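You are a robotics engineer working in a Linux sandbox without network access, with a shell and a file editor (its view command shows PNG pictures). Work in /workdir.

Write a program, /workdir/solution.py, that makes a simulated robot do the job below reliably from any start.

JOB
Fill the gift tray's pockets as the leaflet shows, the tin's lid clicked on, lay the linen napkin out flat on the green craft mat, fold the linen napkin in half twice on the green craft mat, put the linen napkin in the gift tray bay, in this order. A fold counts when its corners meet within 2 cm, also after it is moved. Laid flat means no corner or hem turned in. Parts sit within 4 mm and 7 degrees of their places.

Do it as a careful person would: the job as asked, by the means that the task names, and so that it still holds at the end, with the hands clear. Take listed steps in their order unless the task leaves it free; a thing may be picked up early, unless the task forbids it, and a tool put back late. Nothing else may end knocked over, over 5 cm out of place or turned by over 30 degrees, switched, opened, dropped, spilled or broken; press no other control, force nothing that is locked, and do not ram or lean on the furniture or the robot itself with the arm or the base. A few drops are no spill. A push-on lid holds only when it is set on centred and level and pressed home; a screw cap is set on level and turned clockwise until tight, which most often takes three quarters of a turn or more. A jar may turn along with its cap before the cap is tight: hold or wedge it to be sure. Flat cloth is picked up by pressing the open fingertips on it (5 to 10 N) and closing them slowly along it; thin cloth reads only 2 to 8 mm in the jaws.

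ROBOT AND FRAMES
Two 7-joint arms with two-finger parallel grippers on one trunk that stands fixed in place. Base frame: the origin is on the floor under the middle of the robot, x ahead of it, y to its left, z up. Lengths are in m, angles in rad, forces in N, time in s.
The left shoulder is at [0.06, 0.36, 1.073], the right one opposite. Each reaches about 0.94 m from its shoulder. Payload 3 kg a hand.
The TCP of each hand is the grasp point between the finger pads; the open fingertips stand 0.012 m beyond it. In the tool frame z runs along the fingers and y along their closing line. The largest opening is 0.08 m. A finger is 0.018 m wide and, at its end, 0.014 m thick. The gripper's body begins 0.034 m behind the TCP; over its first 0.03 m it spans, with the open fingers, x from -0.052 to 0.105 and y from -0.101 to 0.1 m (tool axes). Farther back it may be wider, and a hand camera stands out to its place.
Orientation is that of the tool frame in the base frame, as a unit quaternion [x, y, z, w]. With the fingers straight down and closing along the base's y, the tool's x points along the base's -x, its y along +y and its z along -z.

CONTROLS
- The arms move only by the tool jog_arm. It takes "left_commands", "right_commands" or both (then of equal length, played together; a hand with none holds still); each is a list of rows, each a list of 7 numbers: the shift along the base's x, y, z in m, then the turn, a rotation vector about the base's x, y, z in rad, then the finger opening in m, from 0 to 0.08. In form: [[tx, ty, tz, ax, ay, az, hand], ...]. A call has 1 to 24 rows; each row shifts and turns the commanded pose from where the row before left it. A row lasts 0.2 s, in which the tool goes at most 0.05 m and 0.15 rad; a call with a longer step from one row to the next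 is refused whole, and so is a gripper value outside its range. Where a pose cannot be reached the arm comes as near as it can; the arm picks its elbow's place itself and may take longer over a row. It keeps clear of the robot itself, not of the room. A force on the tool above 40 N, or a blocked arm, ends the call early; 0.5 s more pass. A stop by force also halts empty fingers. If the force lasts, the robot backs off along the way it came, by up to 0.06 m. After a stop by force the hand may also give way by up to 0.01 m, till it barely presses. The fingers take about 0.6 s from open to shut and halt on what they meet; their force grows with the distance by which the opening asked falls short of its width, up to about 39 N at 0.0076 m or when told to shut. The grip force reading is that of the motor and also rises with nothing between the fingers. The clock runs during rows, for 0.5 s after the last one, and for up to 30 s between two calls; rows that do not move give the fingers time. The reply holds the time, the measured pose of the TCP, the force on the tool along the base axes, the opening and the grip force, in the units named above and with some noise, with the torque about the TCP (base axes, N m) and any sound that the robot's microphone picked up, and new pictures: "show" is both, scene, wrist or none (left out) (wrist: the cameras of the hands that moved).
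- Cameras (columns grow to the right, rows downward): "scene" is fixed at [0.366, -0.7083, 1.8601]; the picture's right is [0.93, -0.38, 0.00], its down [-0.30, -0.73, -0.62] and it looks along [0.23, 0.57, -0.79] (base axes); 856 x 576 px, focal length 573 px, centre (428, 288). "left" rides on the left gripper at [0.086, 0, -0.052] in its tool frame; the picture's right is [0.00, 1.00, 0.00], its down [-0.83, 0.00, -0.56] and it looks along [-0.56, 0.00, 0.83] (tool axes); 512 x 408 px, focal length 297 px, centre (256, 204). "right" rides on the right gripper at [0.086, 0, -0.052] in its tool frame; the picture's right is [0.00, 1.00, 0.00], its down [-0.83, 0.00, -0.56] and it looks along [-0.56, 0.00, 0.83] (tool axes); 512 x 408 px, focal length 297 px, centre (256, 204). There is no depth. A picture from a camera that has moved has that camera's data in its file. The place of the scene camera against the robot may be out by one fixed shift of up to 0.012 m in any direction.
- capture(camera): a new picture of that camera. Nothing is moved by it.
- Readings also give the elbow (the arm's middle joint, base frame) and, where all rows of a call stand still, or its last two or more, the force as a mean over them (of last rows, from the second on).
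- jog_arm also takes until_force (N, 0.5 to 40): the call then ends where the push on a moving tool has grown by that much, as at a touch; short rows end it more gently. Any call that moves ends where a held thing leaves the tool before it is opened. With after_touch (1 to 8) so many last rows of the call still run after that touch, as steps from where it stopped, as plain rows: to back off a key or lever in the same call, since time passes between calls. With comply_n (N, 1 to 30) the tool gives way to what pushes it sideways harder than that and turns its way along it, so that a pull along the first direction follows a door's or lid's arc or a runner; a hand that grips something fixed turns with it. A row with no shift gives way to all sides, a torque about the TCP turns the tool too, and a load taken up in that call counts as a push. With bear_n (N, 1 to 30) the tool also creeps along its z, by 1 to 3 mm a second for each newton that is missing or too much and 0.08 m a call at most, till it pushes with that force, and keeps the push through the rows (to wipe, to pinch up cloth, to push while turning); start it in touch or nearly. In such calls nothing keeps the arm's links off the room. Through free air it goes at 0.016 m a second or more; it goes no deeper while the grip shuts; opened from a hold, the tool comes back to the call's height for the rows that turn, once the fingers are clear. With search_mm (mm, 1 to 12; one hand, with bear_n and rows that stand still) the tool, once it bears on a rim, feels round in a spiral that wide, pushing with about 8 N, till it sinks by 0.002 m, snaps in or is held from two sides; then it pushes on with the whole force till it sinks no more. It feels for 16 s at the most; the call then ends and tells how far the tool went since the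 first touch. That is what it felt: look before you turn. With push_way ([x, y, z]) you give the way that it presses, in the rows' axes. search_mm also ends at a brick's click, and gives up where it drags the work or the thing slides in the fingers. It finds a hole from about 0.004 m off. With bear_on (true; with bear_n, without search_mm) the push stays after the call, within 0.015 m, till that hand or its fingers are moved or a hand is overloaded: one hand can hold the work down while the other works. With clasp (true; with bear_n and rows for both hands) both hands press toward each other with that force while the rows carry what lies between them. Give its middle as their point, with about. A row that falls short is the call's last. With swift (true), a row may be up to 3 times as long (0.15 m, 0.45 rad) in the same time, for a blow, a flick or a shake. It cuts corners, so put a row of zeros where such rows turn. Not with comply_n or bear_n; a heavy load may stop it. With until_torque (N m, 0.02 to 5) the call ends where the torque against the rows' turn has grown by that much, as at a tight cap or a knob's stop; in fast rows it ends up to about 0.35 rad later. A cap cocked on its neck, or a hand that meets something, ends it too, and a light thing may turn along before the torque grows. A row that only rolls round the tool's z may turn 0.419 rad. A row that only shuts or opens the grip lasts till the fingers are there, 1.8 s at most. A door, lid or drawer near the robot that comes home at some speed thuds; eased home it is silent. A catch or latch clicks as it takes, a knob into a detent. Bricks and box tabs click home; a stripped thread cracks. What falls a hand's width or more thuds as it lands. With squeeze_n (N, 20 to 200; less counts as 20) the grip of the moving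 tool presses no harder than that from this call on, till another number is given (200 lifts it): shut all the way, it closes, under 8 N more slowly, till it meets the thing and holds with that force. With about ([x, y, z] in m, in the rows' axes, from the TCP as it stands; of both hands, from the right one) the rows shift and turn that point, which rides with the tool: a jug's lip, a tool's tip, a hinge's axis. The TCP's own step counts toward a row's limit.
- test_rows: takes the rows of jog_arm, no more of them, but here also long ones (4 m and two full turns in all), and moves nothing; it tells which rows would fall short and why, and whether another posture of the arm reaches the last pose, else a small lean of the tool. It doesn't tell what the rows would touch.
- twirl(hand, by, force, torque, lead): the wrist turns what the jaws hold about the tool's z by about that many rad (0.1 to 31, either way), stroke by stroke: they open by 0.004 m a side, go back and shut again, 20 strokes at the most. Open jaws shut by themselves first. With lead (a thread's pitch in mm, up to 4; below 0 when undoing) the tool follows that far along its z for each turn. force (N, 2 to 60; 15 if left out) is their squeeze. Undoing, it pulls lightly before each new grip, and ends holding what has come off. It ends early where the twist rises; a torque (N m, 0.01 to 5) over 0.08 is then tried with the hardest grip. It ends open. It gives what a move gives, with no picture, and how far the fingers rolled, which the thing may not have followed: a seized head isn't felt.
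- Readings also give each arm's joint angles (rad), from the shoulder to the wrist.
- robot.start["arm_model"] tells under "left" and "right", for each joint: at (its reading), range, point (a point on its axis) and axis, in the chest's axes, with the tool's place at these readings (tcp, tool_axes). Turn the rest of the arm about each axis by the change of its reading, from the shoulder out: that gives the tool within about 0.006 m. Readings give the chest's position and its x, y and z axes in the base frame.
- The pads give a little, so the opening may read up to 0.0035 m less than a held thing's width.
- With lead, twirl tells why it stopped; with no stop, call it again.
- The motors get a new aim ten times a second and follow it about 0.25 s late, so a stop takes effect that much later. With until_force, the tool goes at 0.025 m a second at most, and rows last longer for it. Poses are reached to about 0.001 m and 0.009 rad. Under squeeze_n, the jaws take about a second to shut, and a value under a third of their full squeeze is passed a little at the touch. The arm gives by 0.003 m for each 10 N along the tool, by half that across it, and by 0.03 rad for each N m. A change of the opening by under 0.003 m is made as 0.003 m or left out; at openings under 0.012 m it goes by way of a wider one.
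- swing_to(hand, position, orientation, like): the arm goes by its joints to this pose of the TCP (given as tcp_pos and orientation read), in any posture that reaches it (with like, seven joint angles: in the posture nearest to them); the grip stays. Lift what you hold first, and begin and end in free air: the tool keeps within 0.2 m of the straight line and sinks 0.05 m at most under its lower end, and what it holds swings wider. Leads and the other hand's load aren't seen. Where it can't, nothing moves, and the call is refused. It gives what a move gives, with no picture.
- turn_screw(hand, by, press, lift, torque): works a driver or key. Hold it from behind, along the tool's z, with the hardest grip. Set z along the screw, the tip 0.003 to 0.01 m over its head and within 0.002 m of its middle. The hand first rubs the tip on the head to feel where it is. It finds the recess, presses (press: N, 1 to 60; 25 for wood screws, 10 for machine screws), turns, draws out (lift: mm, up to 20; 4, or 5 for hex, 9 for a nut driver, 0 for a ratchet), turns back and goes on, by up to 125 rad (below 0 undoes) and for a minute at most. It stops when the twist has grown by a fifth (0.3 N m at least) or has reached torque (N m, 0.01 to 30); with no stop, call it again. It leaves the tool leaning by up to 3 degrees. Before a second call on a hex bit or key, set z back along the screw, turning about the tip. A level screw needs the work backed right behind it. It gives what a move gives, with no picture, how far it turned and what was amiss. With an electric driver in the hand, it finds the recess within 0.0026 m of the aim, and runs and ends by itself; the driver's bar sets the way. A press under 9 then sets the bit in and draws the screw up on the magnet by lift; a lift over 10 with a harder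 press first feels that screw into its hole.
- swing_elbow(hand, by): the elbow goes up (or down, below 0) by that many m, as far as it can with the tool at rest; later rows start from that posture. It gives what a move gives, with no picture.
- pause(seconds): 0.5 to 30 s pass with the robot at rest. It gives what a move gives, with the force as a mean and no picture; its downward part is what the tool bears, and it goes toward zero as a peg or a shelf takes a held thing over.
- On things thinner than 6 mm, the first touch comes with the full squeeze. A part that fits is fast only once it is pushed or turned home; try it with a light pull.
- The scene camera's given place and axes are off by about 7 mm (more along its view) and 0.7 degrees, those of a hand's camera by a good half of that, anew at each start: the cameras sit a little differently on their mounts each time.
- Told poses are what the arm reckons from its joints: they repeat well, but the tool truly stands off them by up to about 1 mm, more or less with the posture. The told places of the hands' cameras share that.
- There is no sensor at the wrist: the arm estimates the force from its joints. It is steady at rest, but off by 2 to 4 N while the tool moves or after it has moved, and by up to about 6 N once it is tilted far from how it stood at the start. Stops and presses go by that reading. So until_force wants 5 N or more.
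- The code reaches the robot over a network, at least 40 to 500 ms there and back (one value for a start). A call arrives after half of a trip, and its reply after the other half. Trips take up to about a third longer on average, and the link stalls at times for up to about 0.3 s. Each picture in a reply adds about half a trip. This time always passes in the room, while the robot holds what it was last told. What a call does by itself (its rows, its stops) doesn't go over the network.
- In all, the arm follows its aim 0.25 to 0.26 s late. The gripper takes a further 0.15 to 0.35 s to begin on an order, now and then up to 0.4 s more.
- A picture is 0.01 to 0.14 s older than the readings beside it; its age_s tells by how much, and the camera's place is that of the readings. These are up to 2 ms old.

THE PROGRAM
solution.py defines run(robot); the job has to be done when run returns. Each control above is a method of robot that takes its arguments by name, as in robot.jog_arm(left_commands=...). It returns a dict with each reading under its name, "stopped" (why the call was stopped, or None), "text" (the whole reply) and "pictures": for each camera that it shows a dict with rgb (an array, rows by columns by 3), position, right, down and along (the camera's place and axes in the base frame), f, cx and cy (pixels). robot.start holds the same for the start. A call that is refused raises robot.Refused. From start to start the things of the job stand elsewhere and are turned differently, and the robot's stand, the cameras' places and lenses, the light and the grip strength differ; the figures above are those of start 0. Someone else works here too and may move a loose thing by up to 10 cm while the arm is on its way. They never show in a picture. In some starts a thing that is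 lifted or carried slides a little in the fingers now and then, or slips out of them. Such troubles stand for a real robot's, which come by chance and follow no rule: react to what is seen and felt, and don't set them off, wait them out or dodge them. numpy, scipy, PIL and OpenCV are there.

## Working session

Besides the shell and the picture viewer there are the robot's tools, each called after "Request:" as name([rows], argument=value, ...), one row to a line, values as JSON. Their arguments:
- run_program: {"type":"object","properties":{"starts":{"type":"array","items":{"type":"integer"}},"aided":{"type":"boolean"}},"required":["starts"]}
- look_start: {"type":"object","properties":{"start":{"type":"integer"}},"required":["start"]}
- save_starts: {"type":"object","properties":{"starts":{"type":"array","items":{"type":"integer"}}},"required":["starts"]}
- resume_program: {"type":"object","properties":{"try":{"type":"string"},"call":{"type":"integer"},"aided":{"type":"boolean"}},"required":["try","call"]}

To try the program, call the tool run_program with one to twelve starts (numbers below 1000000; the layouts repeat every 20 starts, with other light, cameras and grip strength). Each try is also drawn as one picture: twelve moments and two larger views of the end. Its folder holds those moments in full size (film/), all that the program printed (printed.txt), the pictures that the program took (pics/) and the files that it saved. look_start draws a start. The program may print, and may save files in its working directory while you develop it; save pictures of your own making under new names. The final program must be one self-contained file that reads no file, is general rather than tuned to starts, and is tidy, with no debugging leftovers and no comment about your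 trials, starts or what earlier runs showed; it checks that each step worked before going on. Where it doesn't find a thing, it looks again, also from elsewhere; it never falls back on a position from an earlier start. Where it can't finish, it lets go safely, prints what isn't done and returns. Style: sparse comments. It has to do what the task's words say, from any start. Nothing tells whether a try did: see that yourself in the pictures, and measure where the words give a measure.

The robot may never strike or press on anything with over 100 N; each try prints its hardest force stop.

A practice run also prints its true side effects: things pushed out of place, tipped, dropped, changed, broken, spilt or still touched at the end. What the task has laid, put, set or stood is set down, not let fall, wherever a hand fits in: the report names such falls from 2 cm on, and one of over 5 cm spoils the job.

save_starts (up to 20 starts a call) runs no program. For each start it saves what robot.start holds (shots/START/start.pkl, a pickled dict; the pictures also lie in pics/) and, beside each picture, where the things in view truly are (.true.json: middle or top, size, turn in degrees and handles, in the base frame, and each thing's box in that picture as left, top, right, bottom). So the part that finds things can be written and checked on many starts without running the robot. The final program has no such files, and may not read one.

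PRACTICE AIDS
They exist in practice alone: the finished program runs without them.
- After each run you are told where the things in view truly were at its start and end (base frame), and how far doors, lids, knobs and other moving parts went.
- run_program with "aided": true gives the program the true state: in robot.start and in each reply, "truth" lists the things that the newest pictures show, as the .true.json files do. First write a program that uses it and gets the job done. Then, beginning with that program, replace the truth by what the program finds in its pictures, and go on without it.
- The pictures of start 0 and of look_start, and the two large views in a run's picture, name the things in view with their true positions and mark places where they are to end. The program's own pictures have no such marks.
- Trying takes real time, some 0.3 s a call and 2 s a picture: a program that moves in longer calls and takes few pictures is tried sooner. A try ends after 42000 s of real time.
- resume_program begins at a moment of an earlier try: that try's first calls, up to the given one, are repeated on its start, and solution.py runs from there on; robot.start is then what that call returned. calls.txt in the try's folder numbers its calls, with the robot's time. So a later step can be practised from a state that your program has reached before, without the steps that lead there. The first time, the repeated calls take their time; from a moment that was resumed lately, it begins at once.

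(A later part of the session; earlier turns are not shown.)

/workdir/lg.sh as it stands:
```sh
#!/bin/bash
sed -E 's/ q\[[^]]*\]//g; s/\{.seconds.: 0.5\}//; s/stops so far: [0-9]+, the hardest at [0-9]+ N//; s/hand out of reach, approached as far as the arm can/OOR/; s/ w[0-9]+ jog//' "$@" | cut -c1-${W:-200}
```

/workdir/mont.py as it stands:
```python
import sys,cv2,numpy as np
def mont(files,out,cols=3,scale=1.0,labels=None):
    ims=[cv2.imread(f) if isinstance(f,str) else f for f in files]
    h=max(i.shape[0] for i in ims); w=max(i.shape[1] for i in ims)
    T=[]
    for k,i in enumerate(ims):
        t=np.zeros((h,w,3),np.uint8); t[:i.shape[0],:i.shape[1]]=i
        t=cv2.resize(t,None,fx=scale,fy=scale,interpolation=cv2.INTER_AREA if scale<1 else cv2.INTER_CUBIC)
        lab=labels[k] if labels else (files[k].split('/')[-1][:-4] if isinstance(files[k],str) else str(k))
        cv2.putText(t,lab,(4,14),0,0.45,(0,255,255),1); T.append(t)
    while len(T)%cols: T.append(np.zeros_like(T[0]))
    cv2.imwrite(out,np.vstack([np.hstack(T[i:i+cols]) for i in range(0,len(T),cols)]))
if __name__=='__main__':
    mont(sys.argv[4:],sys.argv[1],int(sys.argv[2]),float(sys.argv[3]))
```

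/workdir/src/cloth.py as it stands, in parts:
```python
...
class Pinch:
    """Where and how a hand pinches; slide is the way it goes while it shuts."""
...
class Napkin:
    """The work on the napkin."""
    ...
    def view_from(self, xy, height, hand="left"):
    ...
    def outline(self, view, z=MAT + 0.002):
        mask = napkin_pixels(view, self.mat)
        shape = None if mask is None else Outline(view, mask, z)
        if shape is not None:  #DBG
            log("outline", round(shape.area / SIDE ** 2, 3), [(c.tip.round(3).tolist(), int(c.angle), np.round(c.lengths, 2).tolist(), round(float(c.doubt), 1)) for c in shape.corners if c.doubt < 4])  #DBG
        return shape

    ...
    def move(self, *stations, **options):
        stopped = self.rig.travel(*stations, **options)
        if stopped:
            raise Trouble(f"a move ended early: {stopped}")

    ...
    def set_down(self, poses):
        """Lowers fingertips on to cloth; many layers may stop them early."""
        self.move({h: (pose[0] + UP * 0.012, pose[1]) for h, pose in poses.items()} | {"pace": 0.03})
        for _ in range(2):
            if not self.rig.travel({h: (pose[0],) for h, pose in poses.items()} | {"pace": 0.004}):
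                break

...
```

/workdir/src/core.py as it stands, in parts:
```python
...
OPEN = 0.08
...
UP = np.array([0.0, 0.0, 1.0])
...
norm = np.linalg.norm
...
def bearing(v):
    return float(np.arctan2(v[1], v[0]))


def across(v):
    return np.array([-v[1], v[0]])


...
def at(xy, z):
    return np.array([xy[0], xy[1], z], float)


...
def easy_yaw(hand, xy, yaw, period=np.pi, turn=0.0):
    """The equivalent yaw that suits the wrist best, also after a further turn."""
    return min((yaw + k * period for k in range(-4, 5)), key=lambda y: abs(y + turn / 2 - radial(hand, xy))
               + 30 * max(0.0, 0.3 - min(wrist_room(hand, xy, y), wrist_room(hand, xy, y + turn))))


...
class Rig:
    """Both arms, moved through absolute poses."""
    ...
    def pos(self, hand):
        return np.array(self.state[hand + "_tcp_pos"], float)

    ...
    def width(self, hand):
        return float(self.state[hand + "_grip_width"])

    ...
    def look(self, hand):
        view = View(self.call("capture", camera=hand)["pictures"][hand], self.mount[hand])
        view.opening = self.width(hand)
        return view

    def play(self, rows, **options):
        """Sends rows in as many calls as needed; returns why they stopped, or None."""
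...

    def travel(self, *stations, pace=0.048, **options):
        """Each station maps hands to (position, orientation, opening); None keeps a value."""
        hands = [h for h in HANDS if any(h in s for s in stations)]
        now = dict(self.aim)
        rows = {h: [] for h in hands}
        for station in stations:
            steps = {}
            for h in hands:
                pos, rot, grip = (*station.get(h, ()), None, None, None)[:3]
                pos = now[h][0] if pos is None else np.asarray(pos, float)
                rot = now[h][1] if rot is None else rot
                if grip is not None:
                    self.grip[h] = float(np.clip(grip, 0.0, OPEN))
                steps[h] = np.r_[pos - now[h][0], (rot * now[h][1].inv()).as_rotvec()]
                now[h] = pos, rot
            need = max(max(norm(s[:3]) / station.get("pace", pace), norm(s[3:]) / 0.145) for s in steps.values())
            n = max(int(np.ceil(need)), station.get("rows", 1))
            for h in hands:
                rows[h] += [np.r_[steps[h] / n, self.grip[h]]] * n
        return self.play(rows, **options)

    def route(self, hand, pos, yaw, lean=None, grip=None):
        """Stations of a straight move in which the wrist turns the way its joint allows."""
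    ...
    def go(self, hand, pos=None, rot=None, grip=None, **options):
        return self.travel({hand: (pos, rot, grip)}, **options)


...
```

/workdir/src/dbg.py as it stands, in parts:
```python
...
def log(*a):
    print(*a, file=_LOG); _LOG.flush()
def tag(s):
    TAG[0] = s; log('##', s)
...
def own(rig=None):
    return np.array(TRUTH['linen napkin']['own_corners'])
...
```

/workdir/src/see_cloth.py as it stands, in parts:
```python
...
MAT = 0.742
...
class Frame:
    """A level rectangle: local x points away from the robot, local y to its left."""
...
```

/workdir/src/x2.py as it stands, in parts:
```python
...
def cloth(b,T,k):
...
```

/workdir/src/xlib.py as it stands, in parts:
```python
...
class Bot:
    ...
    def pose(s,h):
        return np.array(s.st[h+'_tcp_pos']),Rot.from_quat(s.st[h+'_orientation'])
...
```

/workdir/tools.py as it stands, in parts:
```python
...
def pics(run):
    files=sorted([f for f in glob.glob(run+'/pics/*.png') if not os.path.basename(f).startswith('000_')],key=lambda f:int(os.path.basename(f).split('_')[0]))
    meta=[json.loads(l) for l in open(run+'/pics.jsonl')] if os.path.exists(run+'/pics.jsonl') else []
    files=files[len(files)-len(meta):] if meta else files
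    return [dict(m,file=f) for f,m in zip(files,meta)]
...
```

View /workdir/v/a.png

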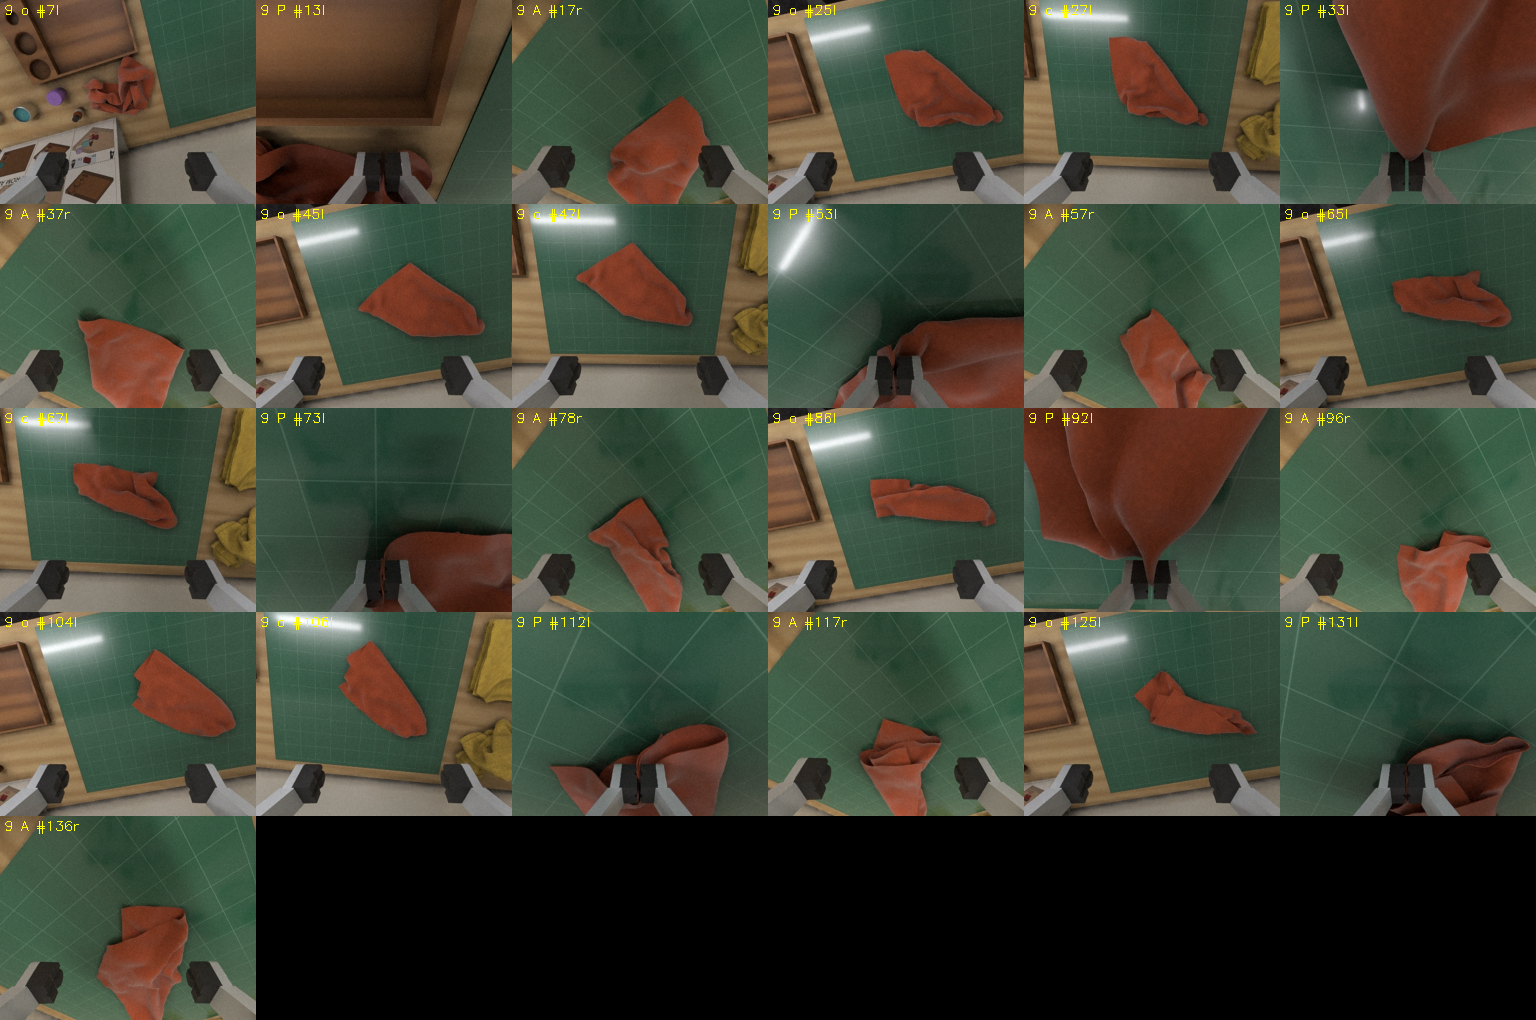

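```bash
cd /workdir && cat > an2.py <<'E'
import re,sys,json,glob,numpy as np,tools
from mont import mont
F=[];L=[]
for r in sorted(glob.glob(f'runs/{sys.argv[1]}_start*')):
    lines=open(r+'/log.txt').read().splitlines(); P={p['call']:p for p in tools.pics(r)}
    for i,l in enumerate(lines):
        if 'holds no cloth' in l and ' pic ' in lines[i-1]:
            c=int(lines[i-1].split()[0]); F.append(P[c]['file'])
            g=[re.search(r'([LR]) (\[[^]]*\]) F(\[[^]]*\]) g([\d.]+) ([\d.]+)N',x) for x in lines[i-5:i-1]]
            z=[json.loads(m[2])[2] for m in g if m]; f=[json.loads(m[3])[2] for m in g if m]
            L.append(f"{r.split('start')[1]} #{c}{g[-1][1]} z{z[-3]} F{f[-3]-f[-4]:.1f}/{f[-2]-f[-4]:.1f} w{g[-1][4]}")
mont(F,'v/a.png',6,0.5,L)
E
python3 an2.py 010; grep -B2 -h "TROUBLE a move" runs/010_start*/log.txt | grep -v TROUBLE | cut -c1-250 | head -30
```

```text
102 t195.9 w1340 jog  R [0.5594, 0.2188, 0.8915] F[0.9, 0.2, 2.4] g0.0798 0.1N q[0.45, 1.0, 0.68, 1.18, -0.71, 1.15, -0.15] right hand out of reach, approached as far as the arm can: row 10 (row 10: the arm would meet the other arm; short by 0.021 m 
FELL SHORT right [0.4971 0.2478 0.894 ]
--
150 t293.4 w2007 jog  R [0.427, 0.041, 0.8512] F[0.6, -0.4, 1.9] g0.0404 0.1N q[1.8, 0.6, -0.95, 2.19, 0.76, 0.73, -0.85] right hand out of reach, approached as far as the arm can: row 10 (row 10: the arm would meet the other arm; short by 0.009 m an
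FELL SHORT right [0.4351 0.1799 0.804 ]
--
## S4
67 t138.4 w914 jog  L [0.7501, 0.3298, 1.0924] F[-12.0, 3.5, 1.8] g0.002 6.6N q[0.12, 0.44, -0.13, 1.41, 0.15, 1.29, -1.66] R [0.7456, 0.0762, 1.0988] F[-0.1, 1.2, 0.3] g0.0024 13.1N q[0.54, 0.7, 0.02, 1.07, 0.06, 1.02, 0.58] stops so far: 1, the har
--
77 t144.5 w1071 jog  R [0.4736, 0.257, 0.8943] F[0.6, -0.7, 0.1] g0.08 0.0N q[0.79, 0.8, 0.26, 1.36, -0.24, 0.98, 0.06] right hand out of reach, approached as far as the arm can: row 5 (row 5: the arm would meet the other arm; short by 0.041 m and 0.
FELL SHORT right [0.436 0.269 0.894]
--
86 t163.8 w1166 jog  R [0.4279, -0.0045, 0.8846] F[-0.8, -3.3, 0.2] g0.04 0.1N q[0.54, 0.2, 0.22, 2.36, -0.08, 0.58, 0.05] right hand out of reach, approached as far as the arm can: row 9 (row 9: the arm would meet the other arm; short by 0.036 m and
FELL SHORT right [0.449  0.2572 0.804 ]
--
100 t196.5 w1351 jog  R [0.4704, 0.18, 0.8888] F[-0.1, -0.6, 0.5] g0.08 0.1N q[0.14, 0.92, 0.99, 1.64, -0.85, 1.08, 0.48] right hand out of reach, approached as far as the arm can: row 13 (row 13: the arm would meet the other arm; short by 0.04 m and
FELL SHORT right [0.476 0.219 0.894]
--
## S4
65 t136.7 w852 jog  L [0.7471, 0.3391, 1.0902] F[0.2, -1.0, 0.2] g0.0018 7.5N q[0.28, 0.45, -0.34, 1.42, 0.23, 1.31, 1.33] R [0.7258, 0.0885, 1.0903] F[1.9, 0.6, 2.1] g0.0018 13.5N q[0.53, 0.69, 0.09, 1.1, 0.0, 1.05, 0.67] stops so far: 1, the hardes
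--
106 t199.0 w1354 jog  R [0.5062, 0.1996, 0.8923] F[0.6, 0.1, 2.8] g0.0796 0.0N q[0.87, 0.7, 0.04, 1.5, -0.04, 0.92, -0.45] right hand out of reach, approached as far as the arm can: row 8 (row 8: the arm would meet the other arm; short by 0.019 m and
FELL SHORT right [0.442 0.23  0.894]
--
67 t152.9 w1090 jog  R [0.4697, 0.2569, 0.8942] F[1.5, -0.9, 0.4] g0.0796 0.1N q[0.77, 0.81, 0.3, 1.35, -0.28, 1.01, -0.07] right hand out of reach, approached as far as the arm can: row 7 (row 7: the arm would meet the other arm; short by 0.004 m an
FELL SHORT right [0.438 0.275 0.894]Traceback (most recent call last):
  File "/workdir/an2.py", line 11, in <module>
    L.append(f"{r.split('start')[1]} #{c}{g[-1][1]} z{z[-3]} F{f[-3]-f[-4]:.1f}/{f[-2]-f[-4]:.1f} w{g[-1][4]}")
                                          ~~~~~^^^
TypeError: 'NoneType' object is not subscriptable
```

View /workdir/v/a.png

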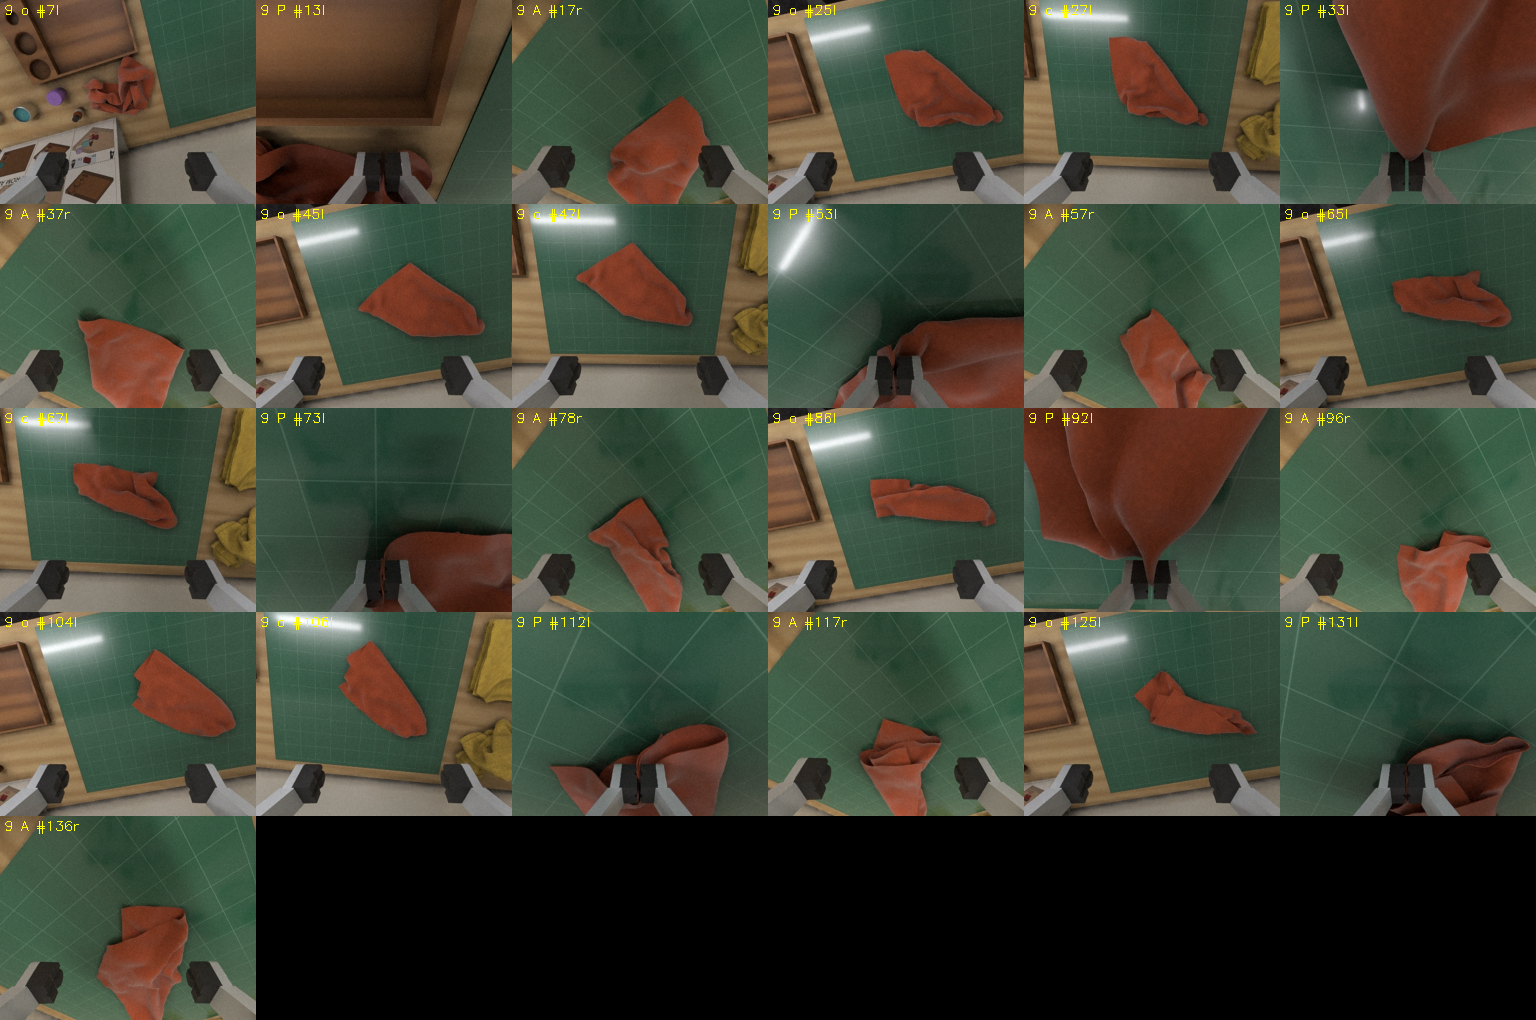

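```bash
cd /workdir && python3 - <<'E'
s=open('an2.py').read()
s=s.replace("            z=[json","            g=[m for m in g if m]\n            if len(g)<4: F.pop(); continue\n            z=[json")
open('an2.py','w').write(s)
E
python3 an2.py 010
```

```text
(no output)
```

View /workdir/v/a.png

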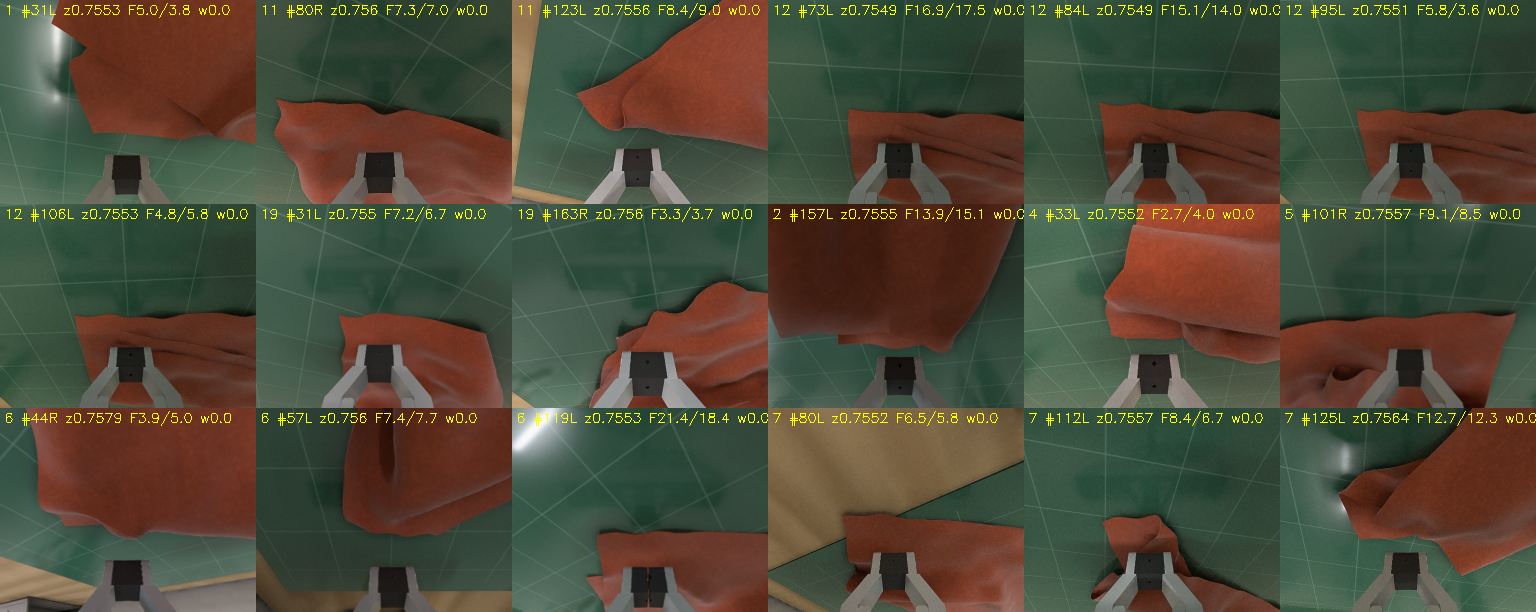

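```bash
cd /workdir && W=190 ./lg.sh runs/010_start12/log.txt | sed -n '/^66 /,/^74 /p'; sed -n '64,70p' runs/010_start12/calls.txt | cut -c1-100
cat > src/x9.py <<'E'
V = {}
def status(): pass
def trial(nap, name, opening=0.04, step=0.007, depth=0.0, bear=None, slide=0.4, inset=0.009, shots=False, across_hem=False):
    rig = nap.rig; tag(name)
    shape = nap.outline(nap.view_from(own()[0, :2], 0.25))
    c = min(shape.corners, key=lambda c: norm(c.tip - own()[0, :2])); k = int(np.argmax(c.lengths)); e = c.edges[k]
    inward = across(e) * np.sign(across(e) @ c.inward)
    xy = c.tip + e * (opening / 2 + 0.004) + inward * inset
    p = Pinch('left', xy, easy_yaw('left', xy, bearing(inward)), opening, e * slide * opening, floor=MAT - depth)
    nap.move(*rig.route('left', p.pose[0] + UP * 0.05, p.yaw, p.pose[2], opening)); nap.set_down({'left': p.pose})
    opts = {'bear_n': bear} if bear else {}
    openings = [*np.arange(opening - step, 0.012, -step), 0.0, 0.0]
    rows = [[*(p.slide / len(openings)), 0, 0, 0, 0.02 * (-1) ** i, o] for i, o in enumerate(openings)]
    if bear: rows = [[0, 0, 0, 0, 0, 0, opening]] * 3 + rows
    if shots:
        rig.look('left')
        for i in range(0, len(rows), 2): rig.play({'left': rows[i:i + 2]}, **opts); rig.look('left')
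    else:
        rig.play({'left': rows}, **opts); rig.look('left')
    rig.grip['left'] = 0.0; rig.aim['left'] = rig.pos('left'), rig.aim['left'][1]
    rig.go('left', rig.pos('left') + UP * 0.03, pace=0.015); rig.look('left')
    print(name, rig.width('left'), rig.state['left_finger_force'], end='; ')
    if rig.width('left') > 0.001:
        nap.set_down({'left': (p.pose[0] + at(p.slide, 0), p.pose[1])})
        rig.travel({'left': (p.pose[0], None, min(opening + 0.008, OPEN)), 'rows': 5}, {'left': (p.pose[0] + UP * 0.06,)})
        return True
    rig.go('left', rig.pos('left') + UP * 0.03)
def run(robot):
    rig = Rig(robot); nap = Napkin(rig, Frame((0.415, -0.08), 0, (0.113, 0.152))); nap.mat = Frame((0.535, 0.4), 0, (0.265, 0.29))
    rig.look('left')
    trial(nap, 'base', shots=True)
    trial(nap, 'slow', step=0.003)
    trial(nap, 'noslide', slide=0)
    trial(nap, 'bear', bear=7, step=0.004)
    trial(nap, 'light', depth=-0.001)
    trial(nap, 'wide', opening=0.06)
    trial(nap, 'base2')
E
cat src/core.py src/see_cloth.py src/cloth.py src/dbg.py src/x9.py > solution.py
```

```text
66 t129.2  L [0.5441, 0.3258, 1.0999] F[-1.0, -1.0, 0.7] g0.0798 0.1N
67 pic left [[0.521, 0.256, 0.743], [0.684, 0.445, 0.743], [0.634, 0.613, 0.744], [0.533, 0.302, 0.744]] 0.39 0.763
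outline 0.375 [([0.523, 0.261], 91, [0.16, 0.14], 0.1), ([0.648, 0.262], 100, [0.14, 0.37], 0.6), ([0.705, 0.594], 108, [0.09, 0.03], 3.2), ([0.672, 0.627], 72, [0.04, 0.03], 3.8), ([0.634, 
flat? [0.3637 0.1418 0.347  0.1431] 0.055799644135296075 0.3747999006640319
pair [0.6477 0.2619] [0.7054 0.5937] 0.337 4.0 False [True, False]
pair [0.6477 0.2619] [0.6345 0.6119] 0.35 4.3 False [True, False]
## P
68 t131.3  L [0.5329, 0.287, 0.8294] F[0.7, -2.2, 0.3] g0.0398 0.0N
69 t132.5  L [0.5329, 0.2863, 0.7606] F[-2.2, 0.9, 0.9] g0.0398 0.0N
70 t133.9  L [0.5333, 0.2861, 0.7549] F[-5.4, 0.5, 17.8] g0.0398 0.0N
71 t135.6  L [0.5335, 0.3013, 0.7554] F[-1.6, -2.7, 18.4] g0.0 3.0N
72 t136.8  L [0.5353, 0.3022, 0.7804] F[-0.1, 0.5, 1.3] g0.0 0.0N
73 pic left [[0.521, 0.26, 0.743], [0.684, 0.444, 0.743], [0.633, 0.611, 0.744], [0.534, 0.3, 0.744]] 0.38 0.763
TROUBLE the left hand holds no cloth
74 t138.9  R [0.401, -0.3793, 1.0678] F[1.2, -1.8, -0.6] g0.04 0.0N
64 125.7 s jog_arm
65 126.7 s jog_arm
66 129.2 s jog_arm
67 129.3 s capture
68 131.3 s jog_arm
69 132.5 s jog_arm
70 133.9 s jog_arm
```

```bash
cd /workdir && python3 - <<'E'
s=open('src/core.py').read()
s=s.replace('''    def travel(self, *stations, pace=0.048, **options):
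        """Each station maps hands to (position, orientation, opening); None keeps a value."""
''','''    def settle(self, hand):
        """In free air the measured pose is the commanded one."""
        pos, rot = self.aim[hand]
        self.aim[hand] = (pos if norm(pos - self.pos(hand)) < 0.002 else self.pos(hand),
                          rot if (rot * self.rot(hand).inv()).magnitude() < 0.015 else self.rot(hand))

    def travel(self, *stations, pace=0.048, **options):
        """Each station maps hands to (position, orientation, opening); None keeps a value."""
''')
open('src/core.py','w').write(s)
s=open('src/cloth.py').read()
s=s.replace('''        self.move({h: (pose[0] + UP * 0.012, pose[1]) for h, pose in poses.items()} | {"pace": 0.03})
''','''        for hand in poses:
            self.rig.settle(hand)
        self.move({h: (pose[0] + UP * 0.012, pose[1]) for h, pose in poses.items()} | {"pace": 0.03})
''')
open('src/cloth.py','w').write(s)
E
cat src/core.py src/see_cloth.py src/cloth.py src/dbg.py src/x9.py > solution.py; for k in 5 9 0 11; do grep -hE '^[0-9]+ t' runs/010_start$k/log.txt | grep -oE '[LR] \[[^]]*\]' | awk -F'[, \\]]+' '$4>0.758 && $4<0.772 {printf "%s%s ", $1,$4} END{print ""}'; done
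```

```text
L0.7655 L0.7665 L0.7648 L0.7642 L0.7629 R0.7629 L0.7642 L0.7637 
L0.7656 L0.7646 L0.7643 L0.7621 L0.7622 L0.7619 L0.7607 
L0.7653 L0.7597 L0.7654 L0.7639 L0.7631 L0.7619 R0.7671 L0.7608 R0.7655 R0.7653 L0.7608 R0.7652 L0.7606 R0.7651 
L0.7654 L0.7642 L0.7643 L0.7635 R0.7656 L0.764 R0.7657 L0.7642 L0.7641 
```

Request:
resume_program(try="010_start12", call=67, aided=true)

```text
start 12: the program ran to its end; ended at 213 s after 78 calls; force stops 0; side effects: none; picture: runs/011_start12/film.png
truly, at the start (base frame, m): votive cup middle [0.615, -0.387, 0.757], turned 175.0 degrees; candle tin middle [0.465, -0.332, 0.76], turned -68.0 degrees; sealed scent vial middle [0.626, -0.306, 0.771], turned 48.0 degrees; matchbox middle [0.388, -0.43, 0.758], turned 153.0 degrees; votive candle middle [0.582, -0.183, 0.765], turned 57.0 degrees; tin lid middle [0.34, -0.334, 0.746], turned 102.0 degrees; linen napkin middle [0.626, -0.015, 0.762], its own corners [[0.581, -0.112, 0.745], [0.69, -0.056, 0.741], [0.689, -0.035, 0.75], [0.529, 0.05, 0.756]], 22% lying open; green craft mat top [0.535, 0.4, 0.742], turned -90.0 degrees; gift tray bay top [0.415, -0.043, 0.745], turned -90.0 degrees; gift set leaflet middle [0.776, -0.26, 0.883], turned -90.0 degrees; wooden gift tray middle [0.415, -0.08, 0.754], turned -90.0 degrees; blue flower glass middle [0.605, -0.575, 0.77], turned -90.0 degrees; blue flower glass middle [0.515, -0.575, 0.77], turned -90.0 degrees
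truly, at the end (base frame, m): votive cup middle [0.615, -0.387, 0.757], turned 175.0 degrees; candle tin middle [0.465, -0.332, 0.76], turned -68.0 degrees; sealed scent vial middle [0.626, -0.306, 0.771], turned 48.0 degrees; matchbox middle [0.388, -0.43, 0.758], turned 153.0 degrees; votive candle middle [0.582, -0.183, 0.765], turned 57.0 degrees; tin lid middle [0.34, -0.334, 0.746], turned 102.0 degrees; linen napkin middle [0.607, 0.402, 0.745], its own corners [[0.523, 0.233, 0.743], [0.673, 0.426, 0.743], [0.612, 0.586, 0.743], [0.531, 0.269, 0.746]], 38% lying open; green craft mat top [0.535, 0.4, 0.742], turned -90.0 degrees; gift tray bay top [0.415, -0.043, 0.745], turned -90.0 degrees; blue flower glass middle [0.515, -0.575, 0.77], turned -90.0 degrees; wooden gift tray middle [0.415, -0.08, 0.754], turned -90.0 degrees; blue flower glass middle [0.605, -0.575, 0.77], turned -90.0 degrees; blue flower glass middle [0.485, -0.66, 0.77], turned -90.0 degrees; blue flower glass middle [0.575, -0.655, 0.77], turned -90.0 degrees; gift set leaflet middle [0.777, -0.264, 0.883], turned -90.0 degrees; blue flower glass middle [0.665, -0.655, 0.77], turned -90.0 degrees
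base 0.0 20.0; slow 0.0 24.4; noslide 0.0 24.3; bear 0.0009 0.1; light 0.0 0.1; wide 0.0024 5.3; base2 0.0 0.0;
```

```bash
cd /workdir && ls && ls src runs && wc -l src/*.py && cat src/core.py
```

```text
an1.py
an2.py
lg.sh
mock.py
mockdir
mont.py
pics
runs
shots
solution.py
src
start0
t_col.py
t_out.py
tools.py
v
runs:
002_start5
003_start12
003_start5
004_start0
004_start1
004_start10
004_start12
004_start13
004_start15
004_start2
004_start3
004_start5
004_start6
004_start7
004_start8
005_start1
005_start11
005_start12
005_start14
005_start16
005_start19
005_start2
005_start4
005_start5
005_start6
005_start7
005_start9
006_start6
007_start6
008_start6
009_start0
009_start1
009_start11
009_start12
009_start14
009_start19
009_start2
009_start4
009_start5
009_start6
009_start7
009_start9
010_start0
010_start1
010_start11
010_start12
010_start14
010_start19
010_start2
010_start4
010_start5
010_start6
010_start7
010_start9
011_start12

src:
cloth.py
cloth_old.py
core.py
dbg.py
see_cloth.py
x0.py
x1.py
x2.py
x3.py
x4.py
x5.py
x6.py
x7.py
x8.py
x9.py
xc.py
xlib.py
  383 src/cloth.py
  291 src/cloth_old.py
  260 src/core.py
   43 src/dbg.py
  161 src/see_cloth.py
   46 src/x0.py
   23 src/x1.py
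   49 src/x2.py
  105 src/x3.py
   34 src/x4.py
   25 src/x5.py
    7 src/x6.py
   57 src/x7.py
   44 src/x8.py
   37 src/x9.py
   52 src/xc.py
   61 src/xlib.py
 1678 total
"""Packs the gift tray, then lays out, folds and stows the napkin."""
import itertools

import cv2
import numpy as np
from scipy import ndimage
from scipy.optimize import least_squares
from scipy.spatial.transform import Rotation as Rot

HANDS = ("left", "right")
BENCH = 0.74
TIPS = 0.012
OPEN = 0.08
DOWN = Rot.from_quat([0, 1, 0, 0])
UP = np.array([0.0, 0.0, 1.0])
CAMERA_AT = np.array([0.086, 0.0, -0.052])
SHOULDER = {"left": np.array([0.06, 0.36, 1.073]), "right": np.array([0.06, -0.36, 1.073])}
norm = np.linalg.norm


class Trouble(Exception):
    """A step did not work."""


# ---------------------------------------------------------------- geometry

def unit(v):
    v = np.asarray(v, float)
    return v / max(norm(v), 1e-12)


def heading(angle):
    return np.array([np.cos(angle), np.sin(angle)])


def bearing(v):
    return float(np.arctan2(v[1], v[0]))


def across(v):
    return np.array([-v[1], v[0]])


def wrap(angle, period=2 * np.pi):
    return (angle + period / 2) % period - period / 2


def at(xy, z):
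    return np.array([xy[0], xy[1], z], float)


def upright(yaw=0.0, lean=0.0):
    """Fingers down, the camera behind the heading yaw, fingertips swung ahead by lean."""
    return Rot.from_euler("z", yaw) * Rot.from_euler("y", -lean) * DOWN


def radial(hand, xy):
    return bearing(np.asarray(xy)[:2] - SHOULDER[hand][:2])


def stretch(hand, pos, rot):
    """Distance from the shoulder to the wrist."""
    z = rot.apply(UP)
    v = np.asarray(pos) - 0.207 * z - SHOULDER[hand]
    axial = v @ z
    return float(np.hypot(axial, norm(v - axial * z) - 0.088))


def wrist_room(hand, xy, yaw):
    """Angle left to the nearer stop of the last joint; yaw is not wrapped."""
    turn = (yaw - radial(hand, xy)) * (1 if hand == "left" else -1)
    return min(2.07 - turn, turn + 3.64)


def reaching(hand, pos, wanted):
    """The orientation nearest to the wanted one that the arm reaches comfortably."""
    side = at(across(heading(radial(hand, pos))), 0.0)
    tried = []
    for lean in sorted(np.radians(np.arange(-30, 76, 2)), key=abs):
        tried.append(Rot.from_rotvec(-lean * side) * wanted)
        if 0.27 <= stretch(hand, pos, tried[-1]) <= 0.69:
            return tried[-1]
    return min(tried, key=lambda rot: abs(stretch(hand, pos, rot) - 0.5))


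def in_reach(hand, pos):
    return stretch(hand, pos, reaching(hand, pos, DOWN)) <= 0.692


def easy_yaw(hand, xy, yaw, period=np.pi, turn=0.0):
    """The equivalent yaw that suits the wrist best, also after a further turn."""
    return min((yaw + k * period for k in range(-4, 5)), key=lambda y: abs(y + turn / 2 - radial(hand, xy))
               + 30 * max(0.0, 0.3 - min(wrist_room(hand, xy, y), wrist_room(hand, xy, y + turn))))


class View:
    """A picture with the pose of its camera."""

    def __init__(self, picture, mount=None):
        self.rgb = np.asarray(picture["rgb"])
        self.told = np.array(picture["position"], float), Rot.from_matrix(
            np.array([picture["right"], picture["down"], picture["along"]], float).T).as_matrix()
        self.f, self.centre = picture["f"], np.array([picture["cx"], picture["cy"]]) - 0.5
        self.size = self.rgb.shape[1::-1]
        self.correct(np.zeros(6) if mount is None else mount)

    def correct(self, mount):
        pos, axes = self.told
        self.pos = pos + axes @ mount[:3]
        self.axes = axes @ Rot.from_rotvec(mount[3:]).as_matrix()

    def project(self, points):
        q = (np.asarray(points, float) - self.pos) @ self.axes
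        return q[..., :2] / np.maximum(q[..., 2:], 1e-4) * self.f + self.centre

    def ray(self, pixels):
        q = (np.asarray(pixels, float) - self.centre) / self.f
        return np.concatenate([q, np.ones_like(q[..., :1])], -1) @ self.axes.T

    def on_plane(self, pixels, z):
        d = self.ray(pixels)
        return self.pos + d * (z - self.pos[2]) / np.minimum(d[..., 2:], -1e-6)

    def sample(self, image, pixels):
        p = np.asarray(pixels, np.float32)
        grid = p.reshape(-1, p.shape[-2], 2)
        out = cv2.remap(image, grid[..., 0], grid[..., 1], cv2.INTER_LINEAR, borderValue=0)
        return out.reshape(p.shape[:-1] + image.shape[2:])


class Chart:
    """A level raster over the bench: columns run along x, rows along y."""

    def __init__(self, middle, half, step):
        self.step = step
        self.origin = np.asarray(middle, float)[:2] - half
        n = np.round(2 * np.broadcast_to(half, 2) / step).astype(int) + 1
        self.xy = self.origin + step * np.stack(np.meshgrid(np.arange(n[0]), np.arange(n[1])), -1)

    def draw(self, view, image, z):
        points = np.concatenate([self.xy, np.full(self.xy.shape[:2] + (1,), z)], -1)
        return view.sample(image, view.project(points))

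    def world(self, cells):
        return self.origin + self.step * np.asarray(cells, float)

    def cell(self, xy):
        return (np.asarray(xy, float) - self.origin) / self.step


# ---------------------------------------------------------------- the robot

class Rig:
    """Both arms, moved through absolute poses."""

    def __init__(self, robot):
        self.robot = robot
        self.state = dict(robot.start)
        self.grip = {h: OPEN for h in HANDS}
        self.mount = {h: np.zeros(6) for h in HANDS}
        self.heard = ""
        dbg_init(self)  #DBG
        self.aim = {h: (self.pos(h), self.rot(h)) for h in HANDS}

    def call(self, control, **arguments):
        reply = getattr(self.robot, control)(**arguments)
        self.state.update(reply)
        self.heard += "".join(line for line in reply["text"].lower().splitlines() if "sound" in line or "heard" in line)
        dbg_call(self, control, arguments, reply)  #DBG
        return reply

    def pos(self, hand):
        return np.array(self.state[hand + "_tcp_pos"], float)

    def rot(self, hand):
        return Rot.from_quat(self.state[hand + "_orientation"])

    def force(self, hand):
        return np.array(self.state[hand + "_contact_force"], float)

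    def width(self, hand):
        return float(self.state[hand + "_grip_width"])

    def joints(self, hand):
        return np.array(self.state[hand + "_joint angles"], float)

    def yaw(self, hand):
        """The hand's yaw, unwrapped the way its last joint stands."""
        y = self.rot(hand).apply([0, 1, 0])
        rough = radial(hand, self.pos(hand)) + self.joints(hand)[6] * (1 if hand == "left" else -1)
        return rough + wrap(bearing(y) - np.pi / 2 - rough)

    def look(self, hand):
        view = View(self.call("capture", camera=hand)["pictures"][hand], self.mount[hand])
        view.opening = self.width(hand)
        return view

    def play(self, rows, **options):
        """Sends rows in as many calls as needed; returns why they stopped, or None."""
        for first in range(0, len(next(iter(rows.values()))), 24):
            batch = {h: np.array(r[first:first + 24], float) for h, r in rows.items()}
            stopped = self.call("jog_arm", **{h + "_commands": r.tolist() for h, r in batch.items()}, **options)["stopped"]
            for h, r in batch.items():
                pos, rot = self.aim[h]
                for row in r:
                    pos, rot = pos + row[:3], Rot.from_rotvec(row[3:6]) * rot
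                self.aim[h] = pos, rot
                if not stopped and (norm(pos - self.pos(h)) > 0.014 or (rot * self.rot(h).inv()).magnitude() > 0.12):
                    stopped = "fell short"
                    log("FELL SHORT", h, pos)  #DBG
            if stopped:
                self.aim.update({h: (self.pos(h), self.rot(h)) for h in rows})
                return stopped
        return None

    def settle(self, hand):
        """In free air the measured pose is the commanded one."""
        pos, rot = self.aim[hand]
        self.aim[hand] = (pos if norm(pos - self.pos(hand)) < 0.002 else self.pos(hand),
                          rot if (rot * self.rot(hand).inv()).magnitude() < 0.015 else self.rot(hand))

    def travel(self, *stations, pace=0.048, **options):
        """Each station maps hands to (position, orientation, opening); None keeps a value."""
        hands = [h for h in HANDS if any(h in s for s in stations)]
        now = dict(self.aim)
        rows = {h: [] for h in hands}
        for station in stations:
            steps = {}
            for h in hands:
                pos, rot, grip = (*station.get(h, ()), None, None, None)[:3]
                pos = now[h][0] if pos is None else np.asarray(pos, float)
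                rot = now[h][1] if rot is None else rot
                if grip is not None:
                    self.grip[h] = float(np.clip(grip, 0.0, OPEN))
                steps[h] = np.r_[pos - now[h][0], (rot * now[h][1].inv()).as_rotvec()]
                now[h] = pos, rot
            need = max(max(norm(s[:3]) / station.get("pace", pace), norm(s[3:]) / 0.145) for s in steps.values())
            n = max(int(np.ceil(need)), station.get("rows", 1))
            for h in hands:
                rows[h] += [np.r_[steps[h] / n, self.grip[h]]] * n
        return self.play(rows, **options)

    def route(self, hand, pos, yaw, lean=None, grip=None):
        """Stations of a straight move in which the wrist turns the way its joint allows."""
        start, pos, yaw0 = self.pos(hand), np.asarray(pos, float), self.yaw(hand)
        goal = reaching(hand, pos, upright(yaw)) if lean is None else upright(yaw, lean)
        tilt0 = (upright(yaw0).inv() * self.rot(hand)).as_rotvec()
        tilt1 = (upright(yaw).inv() * goal).as_rotvec()
        n = int(np.ceil(abs(yaw - yaw0) / 1.4)) or 1
        return [{hand: (start + t * (pos - start),
                        upright(yaw0 + t * (yaw - yaw0)) * Rot.from_rotvec(tilt0 + t * (tilt1 - tilt0)), grip)}
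                for t in np.arange(1, n + 1) / n]

    def go(self, hand, pos=None, rot=None, grip=None, **options):
        return self.travel({hand: (pos, rot, grip)}, **options)


def viewpoint(camera, yaw, lean):
    """Where the TCP is when the hand's camera is at this place."""
    return np.asarray(camera, float) - upright(yaw, lean).apply(CAMERA_AT)
```

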